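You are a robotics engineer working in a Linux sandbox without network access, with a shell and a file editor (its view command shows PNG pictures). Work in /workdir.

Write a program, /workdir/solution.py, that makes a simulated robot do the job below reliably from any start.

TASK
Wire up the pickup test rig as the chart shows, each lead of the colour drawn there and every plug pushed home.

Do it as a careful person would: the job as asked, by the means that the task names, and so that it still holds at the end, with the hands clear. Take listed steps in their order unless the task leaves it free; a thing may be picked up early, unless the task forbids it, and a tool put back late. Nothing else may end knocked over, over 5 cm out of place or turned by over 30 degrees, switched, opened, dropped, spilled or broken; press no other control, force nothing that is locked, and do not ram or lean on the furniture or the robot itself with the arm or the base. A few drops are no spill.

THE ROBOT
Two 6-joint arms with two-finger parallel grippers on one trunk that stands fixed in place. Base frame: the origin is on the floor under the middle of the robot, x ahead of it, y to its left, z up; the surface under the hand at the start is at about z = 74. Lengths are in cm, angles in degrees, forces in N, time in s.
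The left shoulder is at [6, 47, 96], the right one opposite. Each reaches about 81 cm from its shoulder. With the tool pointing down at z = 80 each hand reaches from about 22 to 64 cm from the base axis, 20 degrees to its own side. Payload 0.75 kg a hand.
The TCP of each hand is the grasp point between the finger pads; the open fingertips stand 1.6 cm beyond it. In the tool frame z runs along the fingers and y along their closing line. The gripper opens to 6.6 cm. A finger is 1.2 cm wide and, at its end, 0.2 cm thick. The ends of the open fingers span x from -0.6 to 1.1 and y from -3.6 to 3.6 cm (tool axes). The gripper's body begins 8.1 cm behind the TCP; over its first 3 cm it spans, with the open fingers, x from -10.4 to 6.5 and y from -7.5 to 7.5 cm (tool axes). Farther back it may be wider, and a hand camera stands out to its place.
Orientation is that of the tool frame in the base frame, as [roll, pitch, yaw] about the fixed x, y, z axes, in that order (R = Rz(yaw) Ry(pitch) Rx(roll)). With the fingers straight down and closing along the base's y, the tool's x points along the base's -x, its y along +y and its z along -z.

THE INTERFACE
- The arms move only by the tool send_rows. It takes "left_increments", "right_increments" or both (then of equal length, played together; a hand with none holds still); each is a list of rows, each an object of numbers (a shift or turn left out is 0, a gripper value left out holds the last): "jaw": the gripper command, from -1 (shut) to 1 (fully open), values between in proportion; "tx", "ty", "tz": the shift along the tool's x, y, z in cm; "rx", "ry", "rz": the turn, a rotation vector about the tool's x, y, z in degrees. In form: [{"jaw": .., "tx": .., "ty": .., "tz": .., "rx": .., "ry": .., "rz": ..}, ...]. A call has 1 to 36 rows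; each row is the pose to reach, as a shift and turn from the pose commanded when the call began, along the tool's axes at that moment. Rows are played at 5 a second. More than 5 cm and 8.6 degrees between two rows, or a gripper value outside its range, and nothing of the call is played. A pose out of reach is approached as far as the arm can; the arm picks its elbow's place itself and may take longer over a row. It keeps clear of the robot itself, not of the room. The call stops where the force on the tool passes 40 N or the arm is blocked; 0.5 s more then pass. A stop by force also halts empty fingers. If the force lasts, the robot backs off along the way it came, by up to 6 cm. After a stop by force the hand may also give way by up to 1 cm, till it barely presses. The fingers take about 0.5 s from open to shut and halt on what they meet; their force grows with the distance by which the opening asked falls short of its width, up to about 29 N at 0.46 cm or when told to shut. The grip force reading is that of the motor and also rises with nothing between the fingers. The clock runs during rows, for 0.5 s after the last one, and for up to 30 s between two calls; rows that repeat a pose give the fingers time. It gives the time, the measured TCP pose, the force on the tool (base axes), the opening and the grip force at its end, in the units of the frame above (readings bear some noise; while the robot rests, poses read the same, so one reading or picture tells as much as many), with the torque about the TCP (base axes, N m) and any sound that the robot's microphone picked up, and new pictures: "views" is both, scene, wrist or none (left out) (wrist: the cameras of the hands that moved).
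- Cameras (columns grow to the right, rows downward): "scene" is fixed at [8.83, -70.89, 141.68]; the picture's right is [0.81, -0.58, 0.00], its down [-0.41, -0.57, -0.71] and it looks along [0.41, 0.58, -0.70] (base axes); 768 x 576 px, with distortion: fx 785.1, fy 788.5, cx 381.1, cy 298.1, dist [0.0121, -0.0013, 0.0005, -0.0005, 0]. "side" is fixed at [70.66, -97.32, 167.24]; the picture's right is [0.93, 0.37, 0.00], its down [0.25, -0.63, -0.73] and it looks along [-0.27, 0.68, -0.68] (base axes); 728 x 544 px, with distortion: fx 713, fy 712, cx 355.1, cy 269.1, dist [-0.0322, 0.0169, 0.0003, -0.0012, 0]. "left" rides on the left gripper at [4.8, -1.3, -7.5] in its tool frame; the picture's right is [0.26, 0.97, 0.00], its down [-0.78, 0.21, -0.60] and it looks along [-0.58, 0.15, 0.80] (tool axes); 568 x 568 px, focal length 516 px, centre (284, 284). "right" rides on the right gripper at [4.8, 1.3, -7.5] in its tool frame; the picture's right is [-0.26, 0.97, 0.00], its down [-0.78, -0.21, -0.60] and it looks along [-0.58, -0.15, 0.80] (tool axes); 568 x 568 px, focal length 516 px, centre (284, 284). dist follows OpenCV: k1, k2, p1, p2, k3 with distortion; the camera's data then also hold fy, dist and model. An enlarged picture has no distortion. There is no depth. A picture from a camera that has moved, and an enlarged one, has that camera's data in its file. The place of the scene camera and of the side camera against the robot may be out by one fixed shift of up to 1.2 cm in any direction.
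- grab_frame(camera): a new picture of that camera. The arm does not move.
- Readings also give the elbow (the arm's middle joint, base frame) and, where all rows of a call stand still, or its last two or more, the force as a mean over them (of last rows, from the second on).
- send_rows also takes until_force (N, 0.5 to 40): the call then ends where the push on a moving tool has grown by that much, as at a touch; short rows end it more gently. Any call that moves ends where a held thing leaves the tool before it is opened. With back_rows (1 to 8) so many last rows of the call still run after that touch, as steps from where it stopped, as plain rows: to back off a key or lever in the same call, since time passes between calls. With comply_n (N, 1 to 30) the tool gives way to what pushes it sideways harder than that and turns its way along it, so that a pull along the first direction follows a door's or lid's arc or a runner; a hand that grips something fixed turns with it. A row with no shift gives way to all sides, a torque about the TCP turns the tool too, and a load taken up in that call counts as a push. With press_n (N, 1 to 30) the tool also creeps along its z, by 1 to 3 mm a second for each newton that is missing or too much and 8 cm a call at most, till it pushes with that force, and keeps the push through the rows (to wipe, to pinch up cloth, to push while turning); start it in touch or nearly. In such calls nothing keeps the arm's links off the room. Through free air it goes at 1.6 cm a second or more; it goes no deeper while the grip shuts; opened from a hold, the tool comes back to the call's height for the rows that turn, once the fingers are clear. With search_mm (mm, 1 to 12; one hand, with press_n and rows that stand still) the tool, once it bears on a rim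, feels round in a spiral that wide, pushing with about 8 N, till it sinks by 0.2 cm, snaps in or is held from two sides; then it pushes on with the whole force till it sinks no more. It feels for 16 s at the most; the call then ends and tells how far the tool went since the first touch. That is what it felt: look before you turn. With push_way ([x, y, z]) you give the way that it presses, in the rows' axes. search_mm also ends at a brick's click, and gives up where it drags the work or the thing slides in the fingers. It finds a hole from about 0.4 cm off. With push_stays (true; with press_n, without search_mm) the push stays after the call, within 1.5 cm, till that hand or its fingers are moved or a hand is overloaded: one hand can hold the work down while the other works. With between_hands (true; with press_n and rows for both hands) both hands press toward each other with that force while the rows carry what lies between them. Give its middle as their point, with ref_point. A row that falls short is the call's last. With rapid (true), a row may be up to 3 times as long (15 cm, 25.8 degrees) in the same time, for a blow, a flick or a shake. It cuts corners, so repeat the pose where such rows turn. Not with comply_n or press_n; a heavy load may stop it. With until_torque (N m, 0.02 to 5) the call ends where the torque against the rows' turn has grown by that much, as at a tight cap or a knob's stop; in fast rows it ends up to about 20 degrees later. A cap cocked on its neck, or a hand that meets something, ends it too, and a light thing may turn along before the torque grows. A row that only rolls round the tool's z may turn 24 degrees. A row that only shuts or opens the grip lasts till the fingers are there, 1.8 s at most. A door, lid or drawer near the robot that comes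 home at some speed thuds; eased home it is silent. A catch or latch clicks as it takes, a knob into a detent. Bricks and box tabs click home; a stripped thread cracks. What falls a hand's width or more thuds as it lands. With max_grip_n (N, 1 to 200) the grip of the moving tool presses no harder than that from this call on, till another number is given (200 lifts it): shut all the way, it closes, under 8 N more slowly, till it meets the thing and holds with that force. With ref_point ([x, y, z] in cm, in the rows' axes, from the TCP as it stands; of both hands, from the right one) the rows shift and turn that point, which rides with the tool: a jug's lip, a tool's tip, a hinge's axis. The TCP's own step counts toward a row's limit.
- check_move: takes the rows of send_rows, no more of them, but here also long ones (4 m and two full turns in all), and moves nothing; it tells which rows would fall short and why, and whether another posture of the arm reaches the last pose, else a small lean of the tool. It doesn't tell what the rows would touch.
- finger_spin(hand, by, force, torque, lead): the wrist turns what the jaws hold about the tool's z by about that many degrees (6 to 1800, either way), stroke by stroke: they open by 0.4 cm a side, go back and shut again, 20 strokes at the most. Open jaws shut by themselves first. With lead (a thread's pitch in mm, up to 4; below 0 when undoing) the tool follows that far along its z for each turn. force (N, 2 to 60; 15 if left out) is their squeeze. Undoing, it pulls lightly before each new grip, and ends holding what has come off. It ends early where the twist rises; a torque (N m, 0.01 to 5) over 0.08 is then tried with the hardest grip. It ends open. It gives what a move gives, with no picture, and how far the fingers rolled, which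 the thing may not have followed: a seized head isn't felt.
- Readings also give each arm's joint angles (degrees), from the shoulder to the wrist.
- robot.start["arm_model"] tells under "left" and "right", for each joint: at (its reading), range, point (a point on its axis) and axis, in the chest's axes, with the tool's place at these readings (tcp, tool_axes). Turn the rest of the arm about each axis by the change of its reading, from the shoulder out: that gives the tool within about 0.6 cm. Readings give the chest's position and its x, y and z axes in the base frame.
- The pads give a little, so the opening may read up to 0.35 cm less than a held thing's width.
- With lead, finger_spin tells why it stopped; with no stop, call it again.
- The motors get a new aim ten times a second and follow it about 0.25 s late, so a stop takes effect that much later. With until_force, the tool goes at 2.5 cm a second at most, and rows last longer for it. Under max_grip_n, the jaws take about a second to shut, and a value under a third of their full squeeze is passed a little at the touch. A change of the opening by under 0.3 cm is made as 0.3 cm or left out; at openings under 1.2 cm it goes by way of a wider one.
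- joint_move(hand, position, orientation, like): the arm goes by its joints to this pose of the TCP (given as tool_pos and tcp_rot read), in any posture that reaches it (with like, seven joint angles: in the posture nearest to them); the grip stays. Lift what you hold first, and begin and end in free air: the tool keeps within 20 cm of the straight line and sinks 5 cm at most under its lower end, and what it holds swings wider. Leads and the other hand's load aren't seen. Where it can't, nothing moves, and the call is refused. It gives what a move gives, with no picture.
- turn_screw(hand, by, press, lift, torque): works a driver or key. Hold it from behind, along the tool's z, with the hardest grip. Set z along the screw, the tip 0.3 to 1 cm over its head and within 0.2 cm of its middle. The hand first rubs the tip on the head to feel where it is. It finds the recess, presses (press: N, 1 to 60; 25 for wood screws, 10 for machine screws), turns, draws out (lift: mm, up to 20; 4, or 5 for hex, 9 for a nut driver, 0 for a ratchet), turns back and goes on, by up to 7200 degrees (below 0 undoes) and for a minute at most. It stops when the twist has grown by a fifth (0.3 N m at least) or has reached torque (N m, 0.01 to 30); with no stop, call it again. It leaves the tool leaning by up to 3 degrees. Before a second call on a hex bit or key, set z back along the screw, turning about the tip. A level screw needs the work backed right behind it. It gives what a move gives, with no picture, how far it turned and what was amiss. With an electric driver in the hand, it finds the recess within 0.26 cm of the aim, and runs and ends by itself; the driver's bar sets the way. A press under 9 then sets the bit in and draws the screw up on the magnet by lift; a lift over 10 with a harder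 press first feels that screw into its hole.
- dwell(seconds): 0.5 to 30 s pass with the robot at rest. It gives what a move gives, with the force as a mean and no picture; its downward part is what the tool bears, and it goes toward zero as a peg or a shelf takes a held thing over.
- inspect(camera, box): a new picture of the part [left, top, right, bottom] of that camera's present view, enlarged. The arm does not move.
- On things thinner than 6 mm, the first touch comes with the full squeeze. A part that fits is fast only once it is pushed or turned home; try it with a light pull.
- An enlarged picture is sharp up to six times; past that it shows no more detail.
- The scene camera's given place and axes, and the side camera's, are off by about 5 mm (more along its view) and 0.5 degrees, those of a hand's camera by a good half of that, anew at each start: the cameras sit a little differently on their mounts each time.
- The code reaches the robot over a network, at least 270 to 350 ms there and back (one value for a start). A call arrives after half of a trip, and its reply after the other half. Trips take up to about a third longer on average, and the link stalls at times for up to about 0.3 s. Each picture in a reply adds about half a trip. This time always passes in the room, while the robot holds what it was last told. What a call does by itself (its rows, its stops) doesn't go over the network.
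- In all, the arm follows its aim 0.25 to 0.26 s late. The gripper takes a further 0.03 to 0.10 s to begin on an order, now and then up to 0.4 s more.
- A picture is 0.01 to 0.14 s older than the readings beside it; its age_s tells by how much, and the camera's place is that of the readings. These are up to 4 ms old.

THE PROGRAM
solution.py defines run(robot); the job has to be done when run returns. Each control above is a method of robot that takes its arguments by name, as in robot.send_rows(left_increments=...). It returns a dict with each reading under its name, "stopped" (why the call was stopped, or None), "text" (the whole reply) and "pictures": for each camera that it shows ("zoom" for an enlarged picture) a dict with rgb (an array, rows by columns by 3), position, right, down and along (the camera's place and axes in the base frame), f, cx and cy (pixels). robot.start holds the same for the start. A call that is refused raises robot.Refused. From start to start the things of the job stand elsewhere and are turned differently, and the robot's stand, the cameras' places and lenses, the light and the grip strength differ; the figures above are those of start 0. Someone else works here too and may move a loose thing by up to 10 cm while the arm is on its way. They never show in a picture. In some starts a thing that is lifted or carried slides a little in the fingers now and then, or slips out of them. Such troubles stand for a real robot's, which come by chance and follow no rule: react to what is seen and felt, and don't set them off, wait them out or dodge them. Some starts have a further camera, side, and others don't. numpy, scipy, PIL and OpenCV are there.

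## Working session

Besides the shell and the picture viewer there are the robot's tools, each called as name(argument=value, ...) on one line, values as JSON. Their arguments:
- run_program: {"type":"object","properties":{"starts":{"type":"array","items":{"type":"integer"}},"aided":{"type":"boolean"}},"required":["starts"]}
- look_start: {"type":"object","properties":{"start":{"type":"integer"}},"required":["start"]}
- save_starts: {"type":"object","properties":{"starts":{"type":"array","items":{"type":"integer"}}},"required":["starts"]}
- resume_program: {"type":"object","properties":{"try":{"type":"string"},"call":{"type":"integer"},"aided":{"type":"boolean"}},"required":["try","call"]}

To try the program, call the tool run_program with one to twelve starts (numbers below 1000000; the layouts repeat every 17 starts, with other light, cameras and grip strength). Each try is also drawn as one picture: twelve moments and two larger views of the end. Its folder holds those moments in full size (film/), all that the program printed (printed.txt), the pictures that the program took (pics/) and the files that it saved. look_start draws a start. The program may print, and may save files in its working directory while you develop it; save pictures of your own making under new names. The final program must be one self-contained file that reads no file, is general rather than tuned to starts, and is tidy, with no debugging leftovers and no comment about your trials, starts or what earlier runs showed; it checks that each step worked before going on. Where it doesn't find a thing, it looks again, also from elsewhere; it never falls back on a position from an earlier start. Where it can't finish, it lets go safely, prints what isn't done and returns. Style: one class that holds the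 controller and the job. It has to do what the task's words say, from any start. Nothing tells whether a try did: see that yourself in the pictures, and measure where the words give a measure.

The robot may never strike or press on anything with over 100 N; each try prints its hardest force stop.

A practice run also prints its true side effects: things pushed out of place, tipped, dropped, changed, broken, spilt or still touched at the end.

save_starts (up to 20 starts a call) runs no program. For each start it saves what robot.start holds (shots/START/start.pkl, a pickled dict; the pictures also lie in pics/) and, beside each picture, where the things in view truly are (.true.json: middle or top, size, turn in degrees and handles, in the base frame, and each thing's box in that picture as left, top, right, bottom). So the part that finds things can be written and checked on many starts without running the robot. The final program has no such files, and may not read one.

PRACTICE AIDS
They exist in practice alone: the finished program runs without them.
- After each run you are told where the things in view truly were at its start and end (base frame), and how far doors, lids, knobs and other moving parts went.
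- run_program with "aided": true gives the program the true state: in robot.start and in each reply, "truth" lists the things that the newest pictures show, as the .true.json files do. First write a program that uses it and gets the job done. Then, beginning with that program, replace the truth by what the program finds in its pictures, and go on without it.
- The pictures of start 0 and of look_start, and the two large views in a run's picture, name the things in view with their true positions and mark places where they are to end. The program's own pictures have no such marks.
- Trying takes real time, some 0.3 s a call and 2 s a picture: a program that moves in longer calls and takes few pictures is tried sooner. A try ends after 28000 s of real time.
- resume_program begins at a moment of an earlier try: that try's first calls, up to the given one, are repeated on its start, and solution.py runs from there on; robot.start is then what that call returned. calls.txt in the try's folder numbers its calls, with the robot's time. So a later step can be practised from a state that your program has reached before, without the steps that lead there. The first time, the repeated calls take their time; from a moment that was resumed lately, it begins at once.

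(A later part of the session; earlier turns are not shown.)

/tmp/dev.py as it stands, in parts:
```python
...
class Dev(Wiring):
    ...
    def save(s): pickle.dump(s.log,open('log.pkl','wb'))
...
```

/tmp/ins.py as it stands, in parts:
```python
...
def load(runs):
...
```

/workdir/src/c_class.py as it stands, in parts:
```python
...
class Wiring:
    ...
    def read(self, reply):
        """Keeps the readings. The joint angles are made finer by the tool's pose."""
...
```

```bash
cd /workdir; ls runs/058_start211 runs/058_start211/film; for s in 200 201 202 203 204 205 206 207 208 209 210 211; do echo "== $s"; cat runs/058_start$s/printed.txt | cut -c1-200 | head -20; done; grep -n "^CHART" -A8 solution.py; grep -n "^SOCKETS" -A8 solution.py
```

```text
runs/058_start211:
calls.txt
film
film.png
pics
printed.txt
solution.py

runs/058_start211/film:
00_0s.png
01_53s.png
02_89s.png
03_187s.png
04_301s.png
05_482s.png
06_671s.png
07_941s.png
08_1167s.png
09_1446s.png
10_1704s.png
11_2001s.png
== 200
== 201
black lead: the plug has turned in the fingers
black lead: the plug hangs where it cannot be taken
black lead: the plug has turned in the fingers
black lead: the plug hangs where it cannot be taken
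black lead: the plug hangs where it cannot be taken
== 202
green lead: stopped in row 4 (right hand): the held thing left the tool; the commanded pose is now the measured one
green lead: the plug does not go into selector bridge
== 203
== 204
== 205
== 206
== 207
== 208
== 209
== 210
== 211
22:CHART = [('yellow', 'middle pickup', 'selector middle', 'left'),
23-         ('blue', 'neck pickup', 'selector neck', 'left'),
24-         ('green', 'bridge pickup', 'selector bridge', 'right'),
25-         ('black', 'tone out', 'amp in', 'left'),
26-         ('black', 'tone in', 'volume out', 'right'),
27-         ('black', 'selector out', 'volume in', 'right'),
28-         ('red', 'battery', 'amp power', 'left')]
29-PIN = {'yellow': 1.4, 'blue': 1.4, 'green': 1.4, 'black': 1.4, 'red': 1.0}
30-BODY = 1.3  # half the length of a plug's body
34:SOCKETS = {'neck pickup': (10.6, 11), 'middle pickup': (10.6, 0), 'bridge pickup': (10.6, -11),
35-           'selector neck': (0, 3.6), 'selector middle': (0, -1.2), 'selector bridge': (0, -6),
36-           'selector out': (0, -12), 'battery': (0, 12.5), 'amp power': (-10.8, 13.4), 'amp in': (-10.8, 8.6),
37-           'tone out': (-10.8, 2.4), 'tone in': (-10.8, -2.4), 'volume out': (-10.8, -8.6), 'volume in': (-10.8, -13.4)}
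38-BOXES = [(0, 0, 16.5, 17.5, 75.2), (0, -4.4, 3.5, 10.9, TOP), (0, 12.5, 3.5, 3.1, TOP)] + [
39-    (x, y, length, width, top) for y in (-11, 0, 11)
40-    for x, length, width, top in ((-10.5, 3.6, 4.7, TOP), (10.8, 3.7, 4.7, TOP), (13.5, .9, 3.6, TOP + 1))]
41-NEIGHBOURS = [(0, -64.5, 18, 20, 77), (-3, 69, 14, 20, 77)]  # the work that lies on the bench to either side
42-
```

View /workdir/runs/058_start211/film.png

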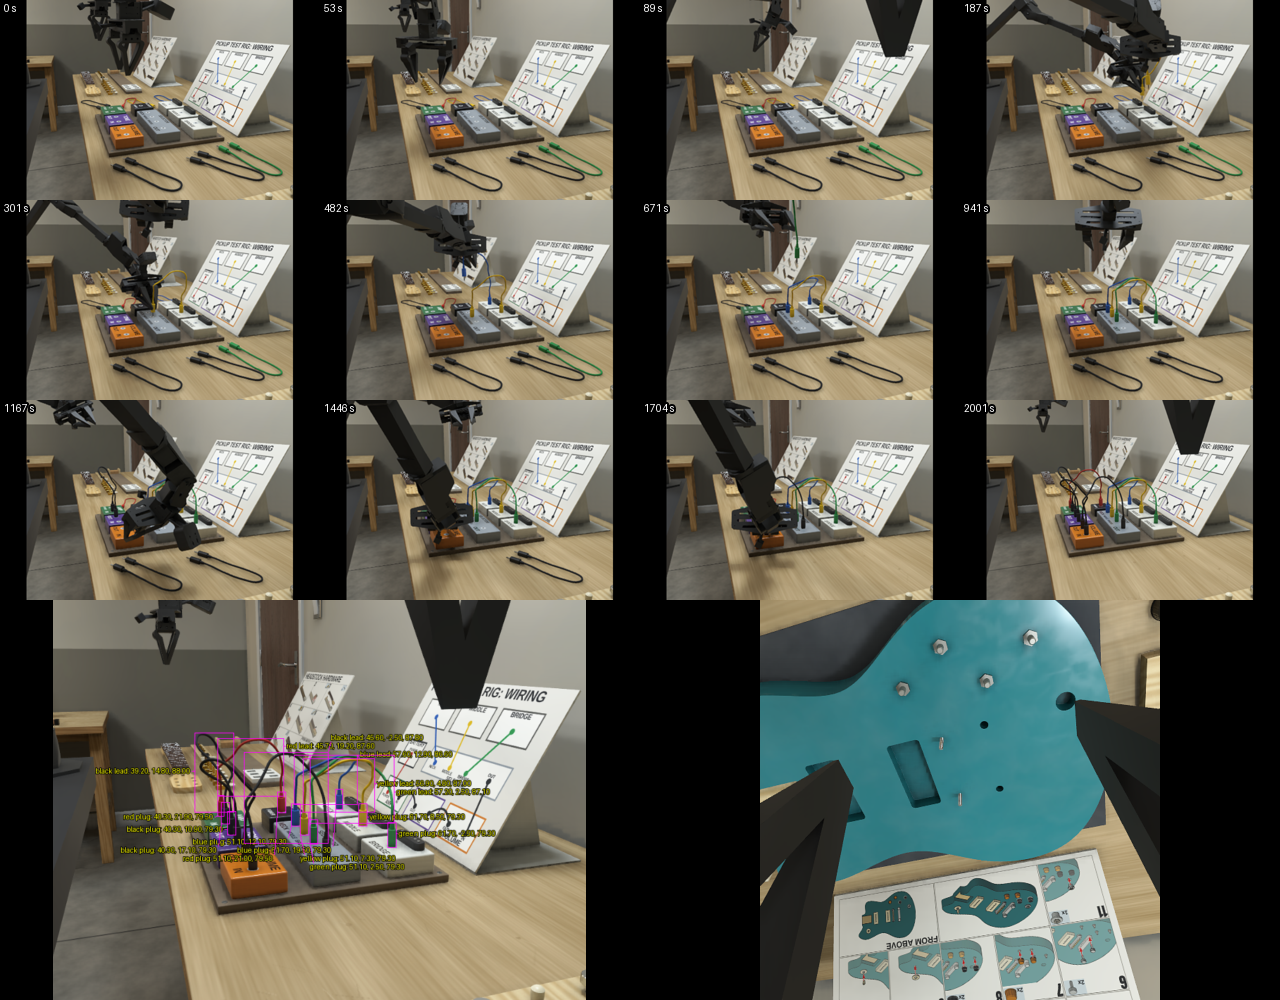

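```bash
cd /workdir; ls runs/058_start211/pics | tail -14; tail -12 runs/058_start211/calls.txt | cut -c1-160; python3 - <<'E'
from PIL import Image, ImageDraw
import glob
im=Image.open(sorted(glob.glob('runs/058_start211/film/*'))[-1]); print(im.size)
E
```

```text
832_left.json
832_left.png
833_left.json
833_left.png
834_left.json
834_left.png
837_right.json
837_right.png
838_right.json
838_right.png
840_right.json
840_right.png
841_right.json
841_right.png
769 1969.2 s send_rows
770 1971.8 s send_rows
771 1974.3 s send_rows
772 1977.0 s send_rows
773 1981.4 s send_rows
774 1982.4 s joint_move
775 1987.5 s send_rows
776 1990.3 s send_rows
777 1992.8 s send_rows
778 1995.4 s send_rows
779 2000.3 s send_rows
780 2001.3 s joint_move
(640, 400)
```

```bash
cd /workdir; grep -n "def views_of_rig" -A28 solution.py
```

```text
1001:    def views_of_rig(self):
1002-        """Both hands in turn look down on the rig."""
1003-        views = []
1004-        for hand in SIDE:
1005-            self.withdraw(OTHER[hand])
1006-            aims = [np.r_[self.rig + (dx, dy * SIDE[hand]), TOP] for dx, dy in ((-9, 10), (9, 10), (7, -3), (-7, -3))]
1007-            views += filter(None, (self.view_of(hand, aim, 34, 0, STEEP) for aim in aims))
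1008-            self.park(hand)
1009-        return views
1010-
1011-    def search_rig(self):
1012-        """The loose plugs of the lead's colour on the rig or beside it, however they lie."""
1013-        points = grid(np.r_[self.rig, TABLE + 5], (24, 22, 4.4), .4)
1014-        points = points[points[:, 0] > 22]
1015-        if self.lead.colour == 'black':
1016-            x, y = (points[:, :2] - self.rig).T
1017-            points = points[(abs(x - 13.5) > 1.8) | (abs(y) > 15.5)]  # the pickups' bars are black too
1018-        for hole in self.holes.values():
1019-            points = points[length((points - hole) * [1, 1, .3]) > 1.2]
1020-        return find_plugs(self.views_of_rig(), self.lead.colour, points, ALL_AXES, .42)
1021-
1022-    def hold_for(self, hand, plug):
1023-        """The best way for a hand to come down on a lying plug: its cost and the tool's orientation. The hand may
1024-        come askew, since the shutting fingers turn the plug. A hold that is no good for plugging in costs more."""
1025-        ways = []
1026-        for skew, roll, tilt in product(range(-35, 36, 5), range(0, 360, 5), range(TILT, 131, 20)):
1027-            along = turn(UP * skew) @ plug.axis
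1028-            closing = turn(along * roll) @ unit(np.cross(along, UP) + 1e-6)
1029-            if abs(closing[2]) < .4:
```

```bash
cd /workdir; cat > /tmp/mont.py <<'E'
import sys, glob
from PIL import Image, ImageDraw
run=sys.argv[1]; starts=sys.argv[3:]
W=568
out=Image.new('RGB',(W*3,W*((len(starts)+2)//3)))
for i,s in enumerate(starts):
    fs=sorted(glob.glob(f'runs/{run}_start{s}/pics/*_right.png'),key=lambda f:int(f.split('/')[-1].split('_')[0]))
    im=Image.open(fs[-4]).convert('RGB')
    ImageDraw.Draw(im).text((5,5),s+' '+fs[-4].split('/')[-1],fill='yellow')
    out.paste(im,(W*(i%3),W*(i//3)))
out.save(sys.argv[2])
E
python3 /tmp/mont.py 058 /tmp/m1.png 200 201 202 203 204 205; python3 /tmp/mont.py 058 /tmp/m2.png 206 207 208 209 210 211
```

```text
(no output)
```

View /tmp/m1.png

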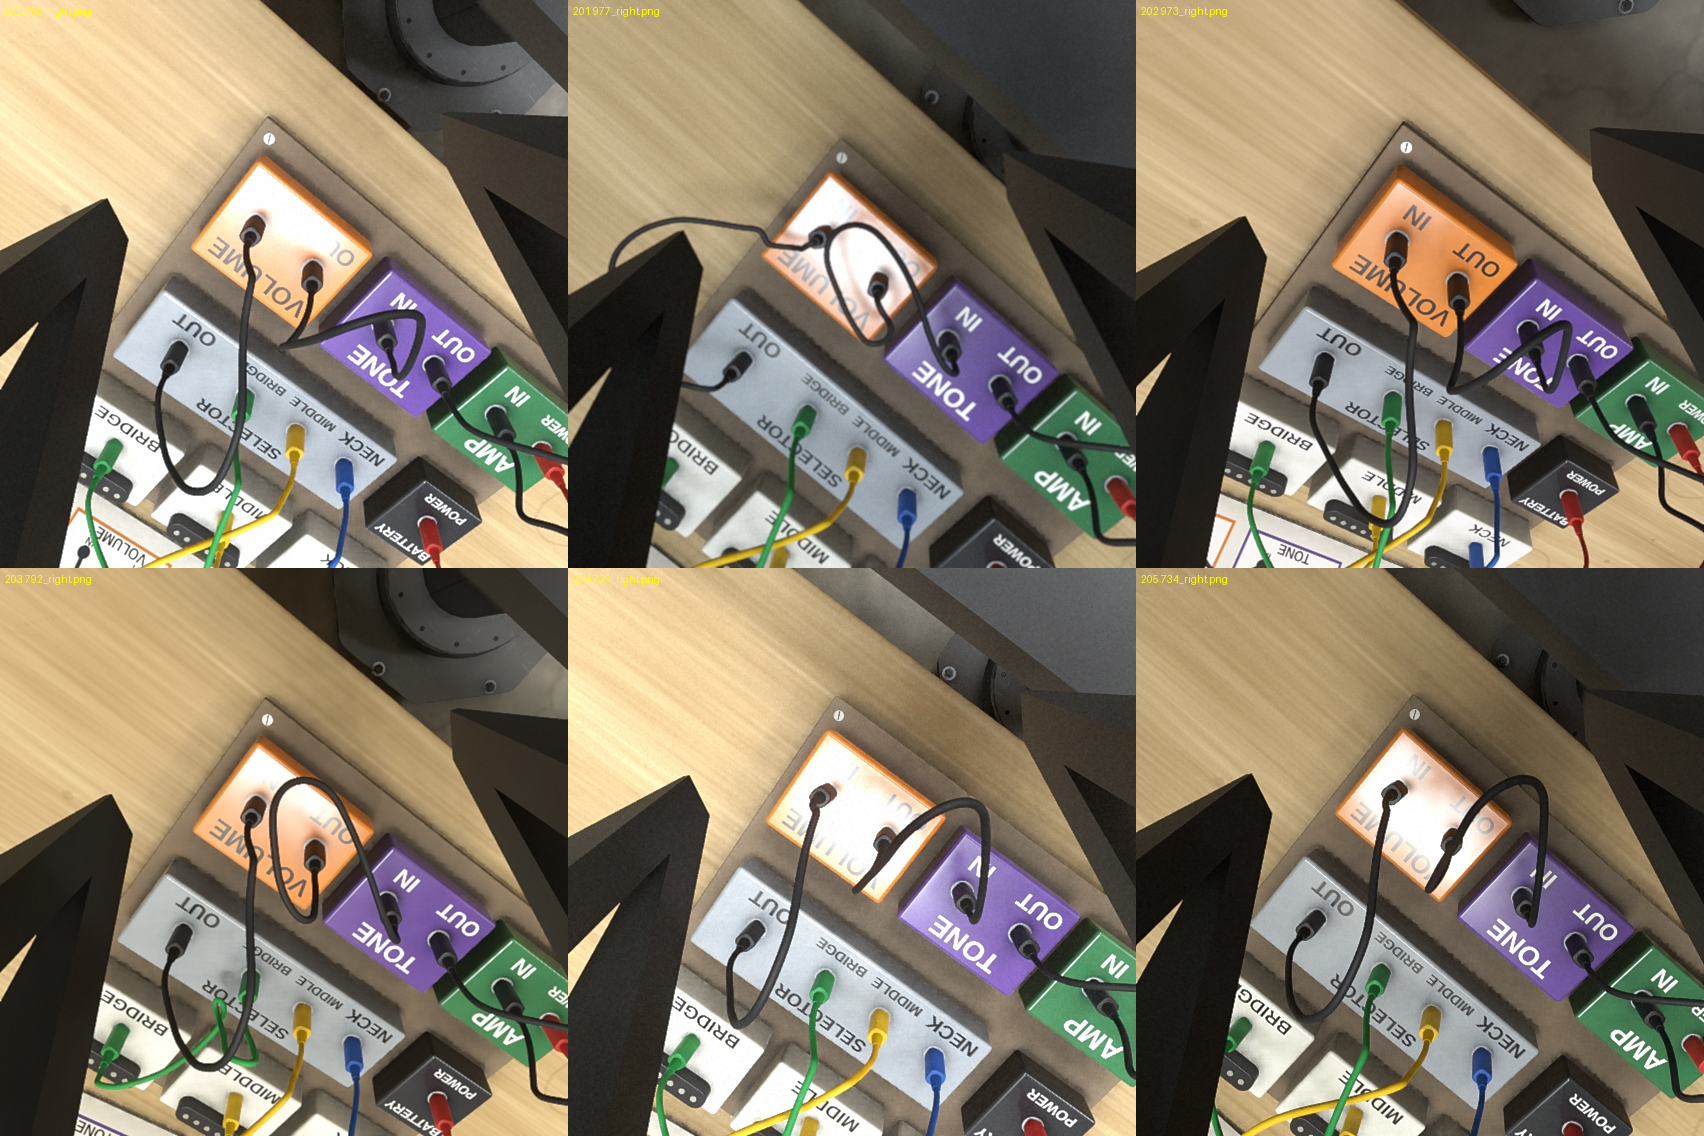

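View /tmp/m2.png

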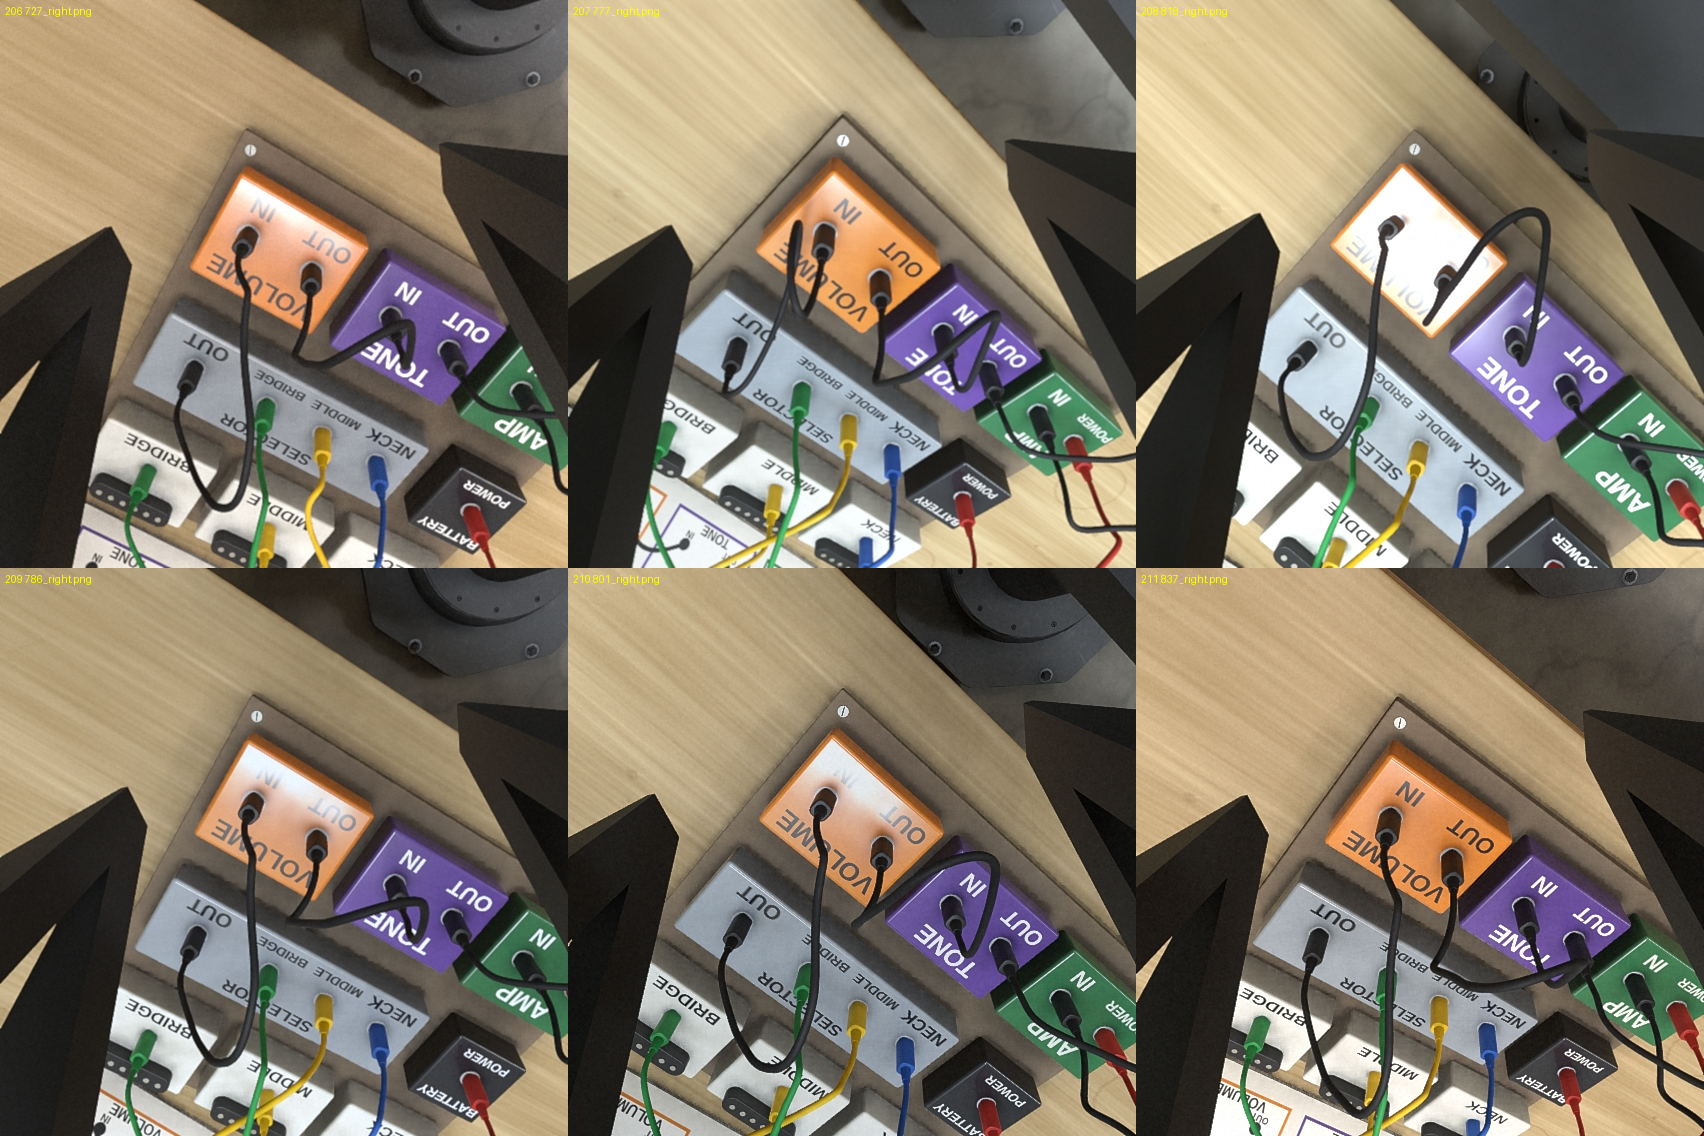

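View /workdir/runs/058_start201/film.png

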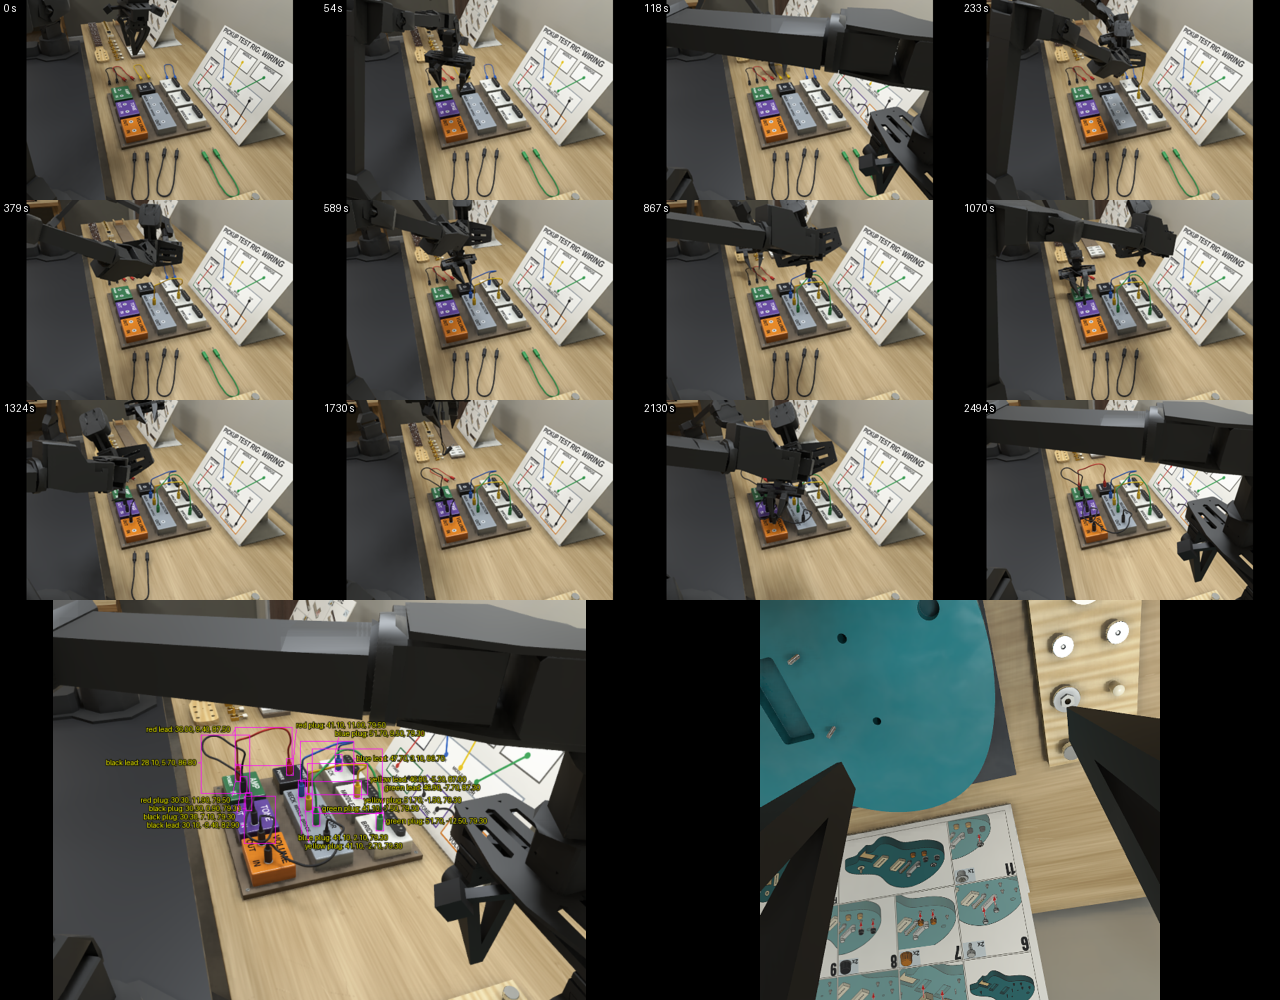

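```bash
cd /workdir; for s in 201 202 208; do echo == $s; grep -v "send_rows$" runs/058_start$s/calls.txt | grep -v grab_frame | cut -c1-170 | tr '\n' ';' | cut -c1-2500; echo; done; ls /workdir/*.py /workdir/src /workdir/tools 2>/dev/null | head -80
```

```text
== 201
2 4.9 s joint_move;4 9.7 s joint_move;16 48.8 s joint_move;26 86.5 s joint_move;572 1508.3 s joint_move;584 1560.3 s joint_move;655 1735.1 s joint_move;667 1784.1 s joint_move;679 1832.9 s joint_move;684 1845.3 s joint_move;686 1847.5 s joint_move;688 1849.7 s joint_move;690 1851.9 s joint_move;692 1857.3 s joint_move;703 1889.2 s joint_move;709 1908.0 s joint_move;715 1927.1 s joint_move;903 2455.6 s joint_move;909 2474.4 s joint_move;915 2493.5 s joint_move;

== 202
2 4.4 s joint_move;4 9.9 s joint_move;16 48.0 s joint_move;26 84.6 s joint_move;315 842.9 s joint_move;316 844.0 s joint_move;323 857.8 s joint_move;405 1029.4 s joint_move;900 2258.0 s joint_move;906 2276.5 s joint_move;912 2296.0 s joint_move;

== 208
2 4.6 s joint_move;4 9.7 s joint_move;16 47.6 s joint_move;26 85.0 s joint_move;528 1376.8 s joint_move;723 1851.2 s joint_move;724 1852.2 s joint_move;748 1897.9 s joint_move;754 1916.9 s joint_move;760 1935.7 s joint_move;

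/workdir/crop.py
/workdir/ent.py
/workdir/hang.py
/workdir/ins.py
/workdir/ins2.py
/workdir/ins3.py
/workdir/m.py
/workdir/mont.py
/workdir/mont2.py
/workdir/sh.py
/workdir/solution.py
/workdir/summ.py
/workdir/take.py
/workdir/takev.py
/workdir/wid.py

/workdir/src:
a_base.py
b_vision.py
build.py
c_class.py
d_dev.py
ed.py
off.py
old
t1.py
t2.py
t3.py
t4.py
t5.py
t6.py
t7.py
t8.py
t9.py
x_anchor.py
x_back.py
x_exp.py
x_full.py
x_look.py
x_push.py
x_sab.py
x_seat.py
x_tmp.py
x_tone.py
x_unplug.py
x_watch.py
x_yel.py
```

```bash
cd /workdir; python3 - <<'E'
import glob, json
fs=sorted(glob.glob('runs/058_start201/pics/*.png'),key=lambda f:int(f.split('/')[-1].split('_')[0]))
print(open(fs[300].replace('.png','.json')).read()[:600])
for f in fs:
    n=int(f.split('/')[-1].split('_')[0])
    if 520<n<800:
        j=json.load(open(f.replace('.png','.json')))
        print(f.split('/')[-1][:-4].replace('_left','L').replace('_right','R'), [round(v) for v in j['position']], end='; ')
E
```

```text
{"position": [37.05, -21.91, 82.3], "right": [-0.8743, 0.436, 0.2136], "down": [0.2463, 0.0192, 0.969], "along": [0.4183, 0.8998, -0.1242], "f": 515.6, "cx": 284.0, "cy": 284.0, "age_s": 0.043}
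526L [39, 4, 96]; 527R [24, -15, 93]; 528R [33, -21, 93]; 535R [39, -13, 94]; 538R [39, -13, 94]; 540R [39, -13, 94]; 542R [38, -13, 94]; 544R [38, -13, 93]; 550R [27, -19, 88]; 551R [27, -20, 86]; 552R [27, -19, 84]; 556R [28, -19, 83]; 559R [27, -19, 83]; 560R [27, -19, 83]; 561R [27, -19, 82]; 571R [20, -28, 107]; 572R [33, -26, 107]; 573R [46, -25, 107]; 574R [29, -26, 90]; 575R [29, -26, 87]; 585L [20, 10, 102]; 586L [31, 17, 102]; 587L [26, 5, 101]; 589L [35, 11, 100]; 594L [32, 8, 112]; 596L [33, 2, 95]; 597R [37, -23, 87]; 598R [36, -22, 86]; 599R [36, -22, 84]; 606R [38, -24, 81]; 608R [37, -24, 87]; 609R [37, -23, 86]; 610R [36, -23, 84]; 612R [36, -23, 87]; 613R [36, -23, 85]; 614R [36, -23, 84]; 617R [37, -23, 87]; 618R [36, -23, 85]; 619R [36, -23, 84]; 621L [33, 3, 95]; 632L [28, 12, 118]; 633R [20, -9, 102]; 634R [31, -17, 102]; 635R [19, -9, 104]; 636R [29, -15, 104]; 637L [28, 12, 118]; 645L [28, 12, 118]; 646R [20, -9, 102]; 647R [31, -17, 102]; 648R [19, -10, 105]; 649R [29, -16, 105]; 669L [33, 3, 96]; 670R [36, -22, 88]; 671R [36, -22, 86]; 672R [36, -22, 85]; 677R [37, -22, 82]; 680R [36, -21, 82]; 683R [36, -22, 82]; 684R [36, -22, 82]; 685R [36, -22, 82]; 686R [36, -22, 81]; 687R [36, -22, 81]; 688R [36, -22, 82]; 689R [36, -22, 81]; 694R [36, -22, 87]; 695R [36, -22, 85]; 696R [36, -22, 84]; 698R [36, -22, 87]; 699R [36, -22, 86]; 700R [36, -21, 85]; 702R [36, -21, 88]; 703R [36, -22, 86]; 704R [36, -21, 84]; 706L [33, 3, 95]; 718L [28, 12, 118]; 719R [20, -9, 102]; 720R [31, -17, 102]; 721R [17, -9, 104]; 722R [27, -16, 104]; 723L [28, 12, 119]; 730L [28, 12, 118]; 731R [20, -9, 102]; 732R [31, -17, 102]; 733R [18, -9, 104]; 734R [27, -15, 103]; 735L [28, 12, 117]; 755R [20, -28, 107]; 756R [33, -26, 107]; 757R [46, -25, 107]; 758R [20, -36, 107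]; 759R [33, -35, 107]; 760R [47, -35, 107]; 766L [24, 10, 111]; 767L [33, 15, 107]; 768L [30, 9, 104]; 769L [21, 7, 107]; 772R [23, -13, 111]; 773R [37, -14, 109]; 774R [32, -8, 107]; 775R [23, -6, 109]; 779L [20, 26, 106]; 780L [33, 24, 107]; 781L [41, 25, 105]; 782L [31, 27, 90]; 783L [32, 27, 87]; 793R [20, -9, 102]; 794R [31, -17, 101]; 795R [17, -12, 105]; 797R [31, -21, 105]; 798R [22, -5, 100]; 799R [31, -10, 99]; 
```

```bash
cd /workdir; cat > /tmp/seq.py <<'E'
import sys, glob
from PIL import Image, ImageDraw
d=sys.argv[1]; ns=sys.argv[2:]
W=284; C=6
out=Image.new('RGB',(W*C,W*((len(ns)+C-1)//C)))
for i,n in enumerate(ns):
    f=glob.glob(f'runs/{d}/pics/{int(n):03d}_*.png')[0]
    im=Image.open(f).convert('RGB').resize((W,W),Image.LANCZOS)
    ImageDraw.Draw(im).text((5,5),f.split('/')[-1],fill='red')
    out.paste(im,(W*(i%C),W*(i//C)))
out.save('/tmp/seq.png')
E
python3 /tmp/seq.py 058_start201 574 585 586 589 594 596 597 599 606 608 610 614 619 621 632 633 634 635 636 645 646 647 649 669 670 672 683 689 704 719
```

```text
(no output)
```

View /tmp/seq.png

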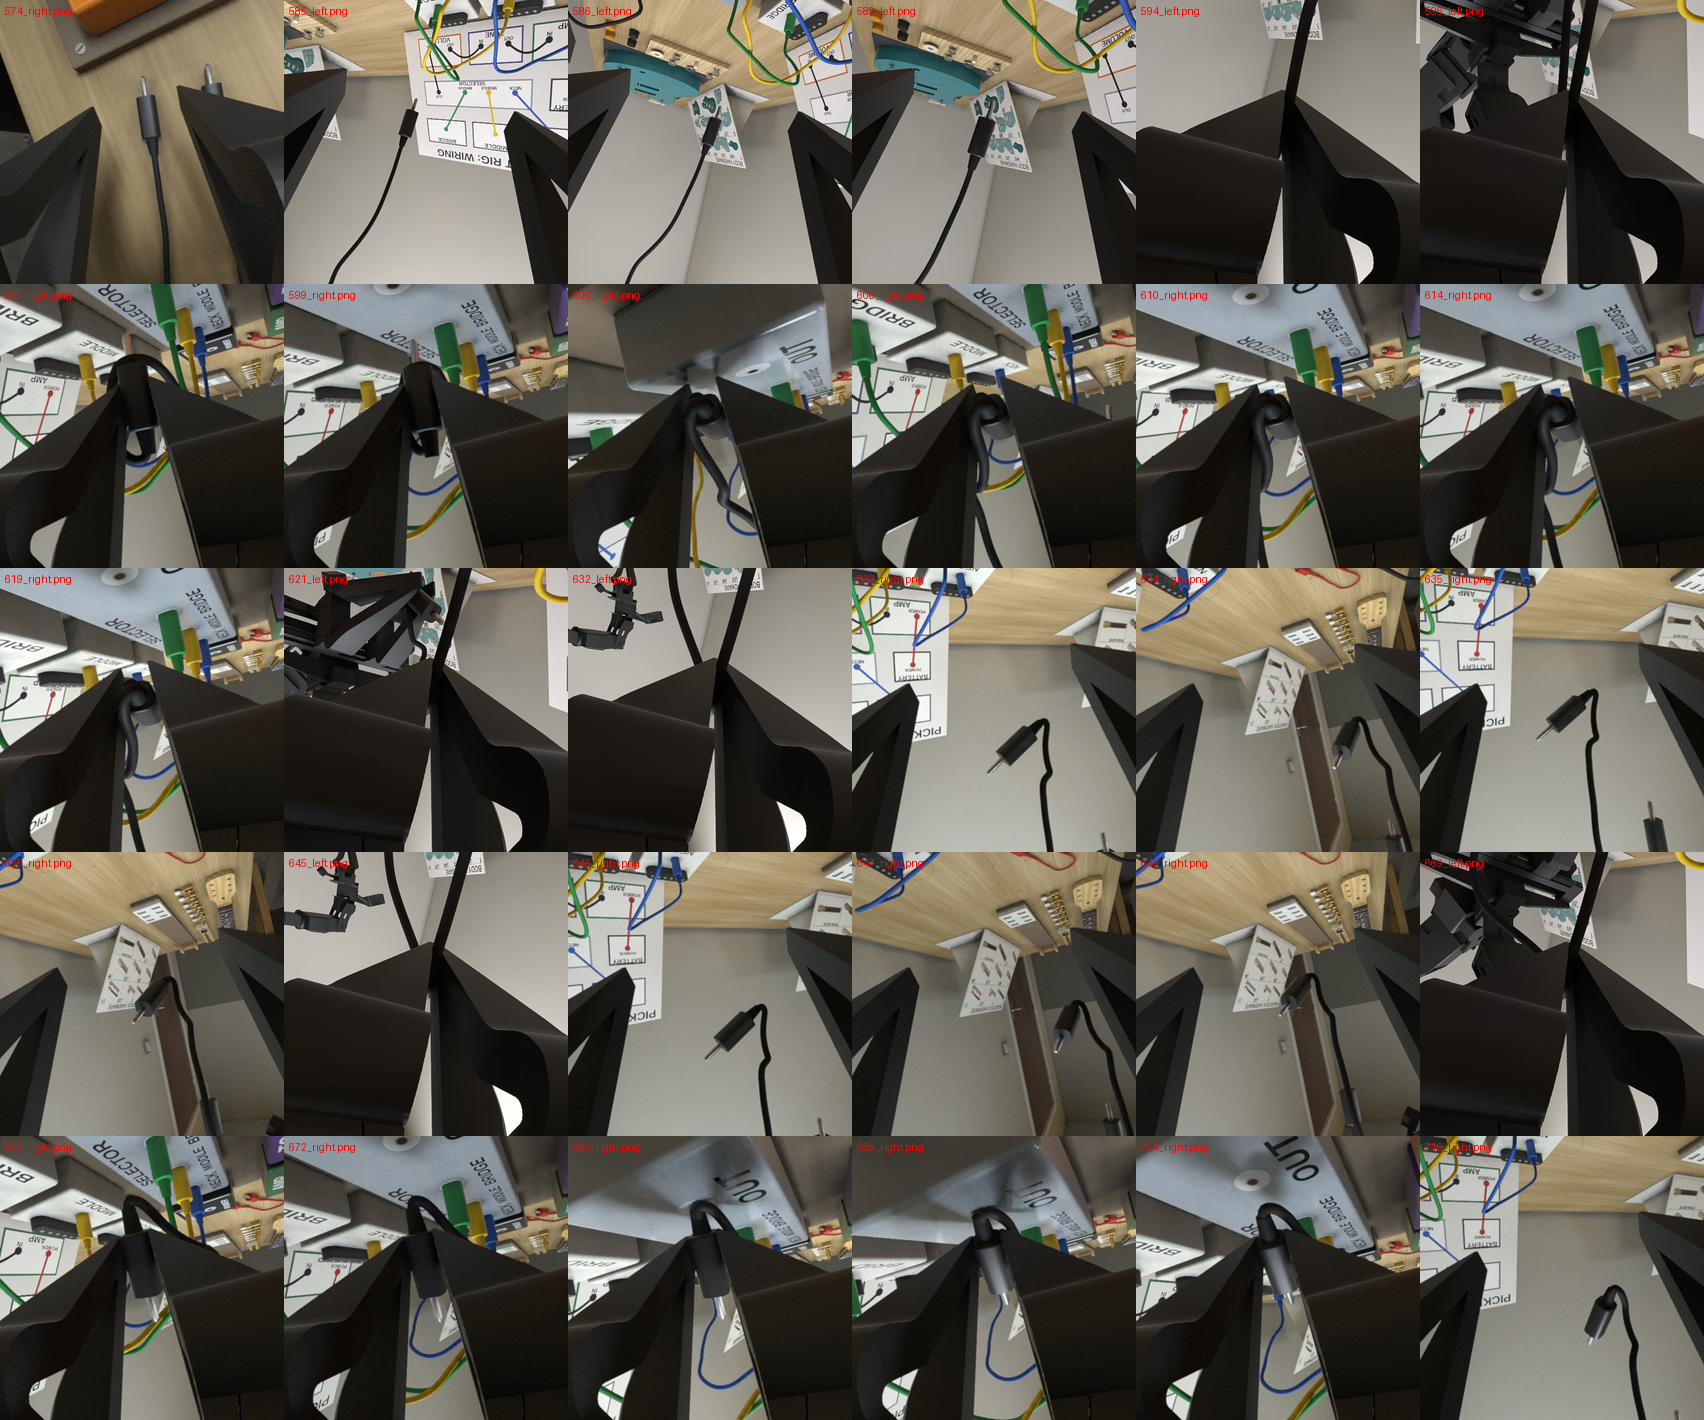

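```bash
cd /workdir; python3 - <<'E'
import glob, json
for s,rs in (('202',[(290,480)]),('208',[(545,600),(755,800)])):
  print('\n==',s)
  fs=sorted(glob.glob(f'runs/058_start{s}/pics/*.png'),key=lambda f:int(f.split('/')[-1].split('_')[0]))
  for f in fs:
    n=int(f.split('/')[-1].split('_')[0])
    if any(a<n<b for a,b in rs):
        j=json.load(open(f.replace('.png','.json')))
        print(f.split('/')[-1][:-4].replace('_left','L').replace('_right','R'), ','.join(str(round(v)) for v in j['position']), end='; ')
E
sed -n '520,531p;715,727p' runs/058_start208/calls.txt | tr '\n' ';'
```

```text
== 202
291R 30,-18,106; 292R 38,-20,105; 293R 46,-21,103; 294R 61,-19,90; 295R 61,-18,87; 306L 31,10,102; 307L 42,17,102; 308L 34,8,101; 310L 43,15,101; 316L 41,11,112; 318L 54,13,96; 319R 56,-11,87; 320R 57,-11,86; 321R 57,-10,84; 326R 57,-11,83; 329R 57,-10,82; 330R 57,-10,82; 331R 57,-11,82; 341L 49,4,95; 342R 40,-12,93; 343R 49,-19,93; 351R 53,-12,92; 354R 54,-12,92; 356R 54,-12,91; 358R 54,-12,91; 360R 54,-12,91; 365L 49,4,95; 373L 49,4,95; 374R 40,-12,93; 375R 49,-19,93; 389R 47,-9,93; 393R 47,-9,93; 395R 47,-9,93; 397R 47,-9,93; 399R 47,-9,92; 405R 47,-6,88; 406R 48,-6,86; 407R 47,-6,84; 409R 47,-6,88; 410R 48,-6,86; 411R 47,-6,84; 413R 48,-5,89; 414R 48,-5,87; 415R 48,-5,86; 420R 49,-5,84; 422R 48,-6,85; 424R 48,-5,89; 425R 48,-5,88; 426R 48,-5,86; 430R 49,-5,85; 432R 48,-5,89; 433R 48,-5,88; 434R 48,-5,86; 439R 49,-5,84; 442R 48,-6,84; 444R 47,-5,89; 445R 48,-5,87; 446R 48,-5,86; 450R 49,-5,84; 458L 40,9,98; 459L 49,15,98; 465L 50,8,94; 470L 50,7,93; 471R 40,-12,93; 472R 49,-19,93; 478R 53,-9,95; 
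== 208
546R 29,-14,86; 547R 29,-14,85; 551R 30,-15,83; 553R 29,-14,83; 554R 29,-14,83; 555R 29,-14,82; 569R 20,-24,107; 570R 33,-22,107; 571R 41,-24,106; 572R 27,-23,90; 573R 26,-23,87; 582L 23,9,102; 583L 26,13,101; 585L 33,18,102; 586L 28,8,101; 588L 36,15,101; 593L 34,11,112; 595L 37,8,96; 596R 37,-18,88; 597R 37,-17,86; 598R 37,-18,85; 758L 30,25,83; 760L 30,25,83; 762L 29,25,87; 763L 29,25,85; 764L 29,25,84; 769L 30,25,83; 772L 30,25,83; 773L 30,25,83; 774L 30,26,82; 520 1356.7 s send_rows;521 1358.4 s send_rows;522 1360.0 s send_rows;523 1361.6 s send_rows;524 1364.3 s send_rows;525 1369.7 s send_rows;526 1373.4 s send_rows;527 1375.5 s send_rows;528 1376.8 s joint_move;529 1379.9 s send_rows;530 1398.5 s send_rows;531 1402.2 s send_rows;715 1831.2 s send_rows;716 1834.1 s send_rows;717 1836.7 s send_rows;718 1839.5 s send_rows;719 1842.2 s send_rows;720 1844.9 s send_rows;721 1847.5 s send_rows;722 1850.2 s send_rows;723 1851.2 s joint_move;724 1852.2 s joint_move;725 1853.9 s send_rows;726 1855.3 s send_rows;727 1857.3 s send_rows;
```

```bash
cd /workdir; python3 /tmp/seq.py 058_start202 342 343 351 356 360 365 373 374 375 389 395 399 405 407 411 415 420 426 430 434 439 446 450 458; python3 - <<'E'
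import glob, json
fs=sorted(glob.glob(f'runs/058_start208/pics/*.png'),key=lambda f:int(f.split('/')[-1].split('_')[0]))
for f in fs:
    n=int(f.split('/')[-1].split('_')[0])
    if n>750:
        j=json.load(open(f.replace('.png','.json')))
        print(f.split('/')[-1][:-4].replace('_left','L').replace('_right','R'), ','.join(str(round(v)) for v in j['position']), end='; ')
E
sed -n '640,760p' solution.py | grep -n "anchor" ; grep -n "anchor" solution.py
```

```text
751L 30,26,83; 753L 30,25,83; 755L 30,25,83; 758L 30,25,83; 760L 30,25,83; 762L 29,25,87; 763L 29,25,85; 764L 29,25,84; 769L 30,25,83; 772L 30,25,83; 773L 30,25,83; 774L 30,26,82; 811L 26,16,112; 812L 39,17,111; 813L 34,11,108; 814L 25,9,110; 818R 24,-8,112; 819R 34,-14,107; 820R 30,-7,104; 821R 21,-6,107; 789:    def anchor(self, *hands):
809:                self.anchor(*SIDE)
812:                self.anchor(*parts)
891:        self.anchor(hand)
```

View /tmp/seq.png

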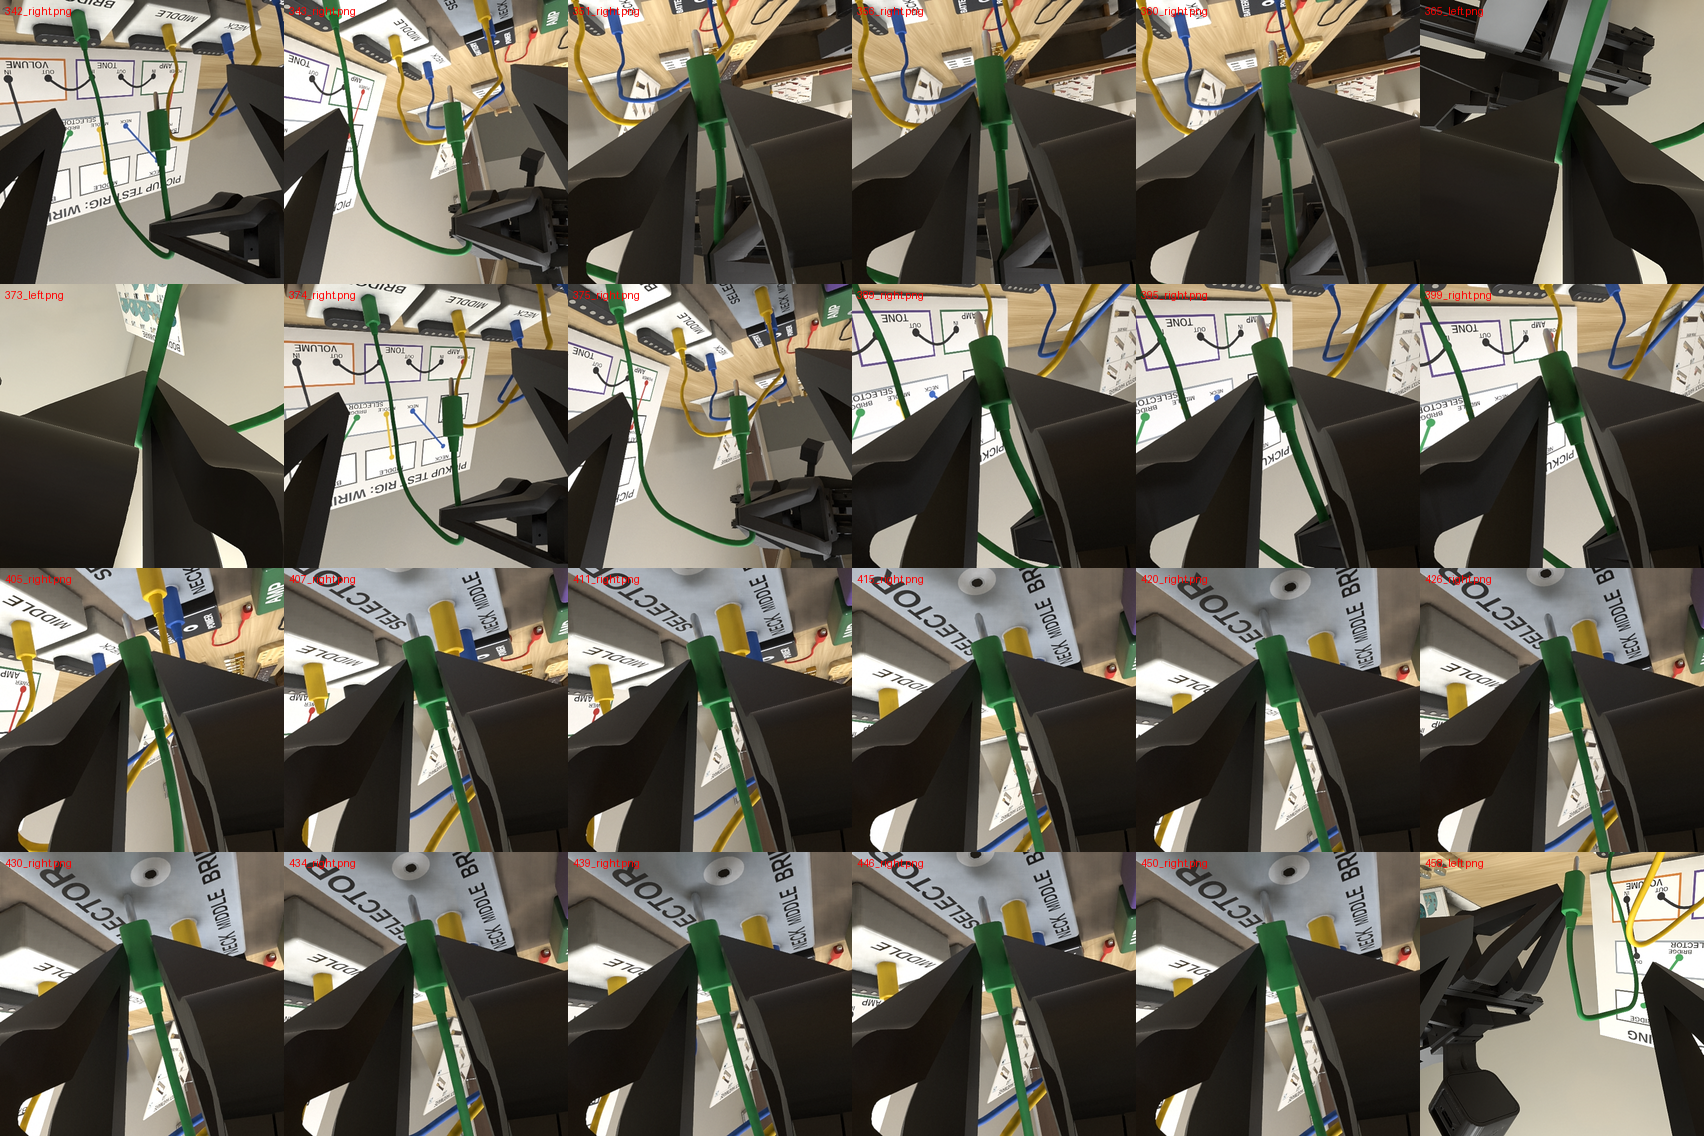

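```bash
cd /workdir; cp solution.py src/old/solution_058.py; for f in a_base b_vision c_class; do cp src/$f.py src/old/${f}_058.py; done
```

```text
(no output)
```

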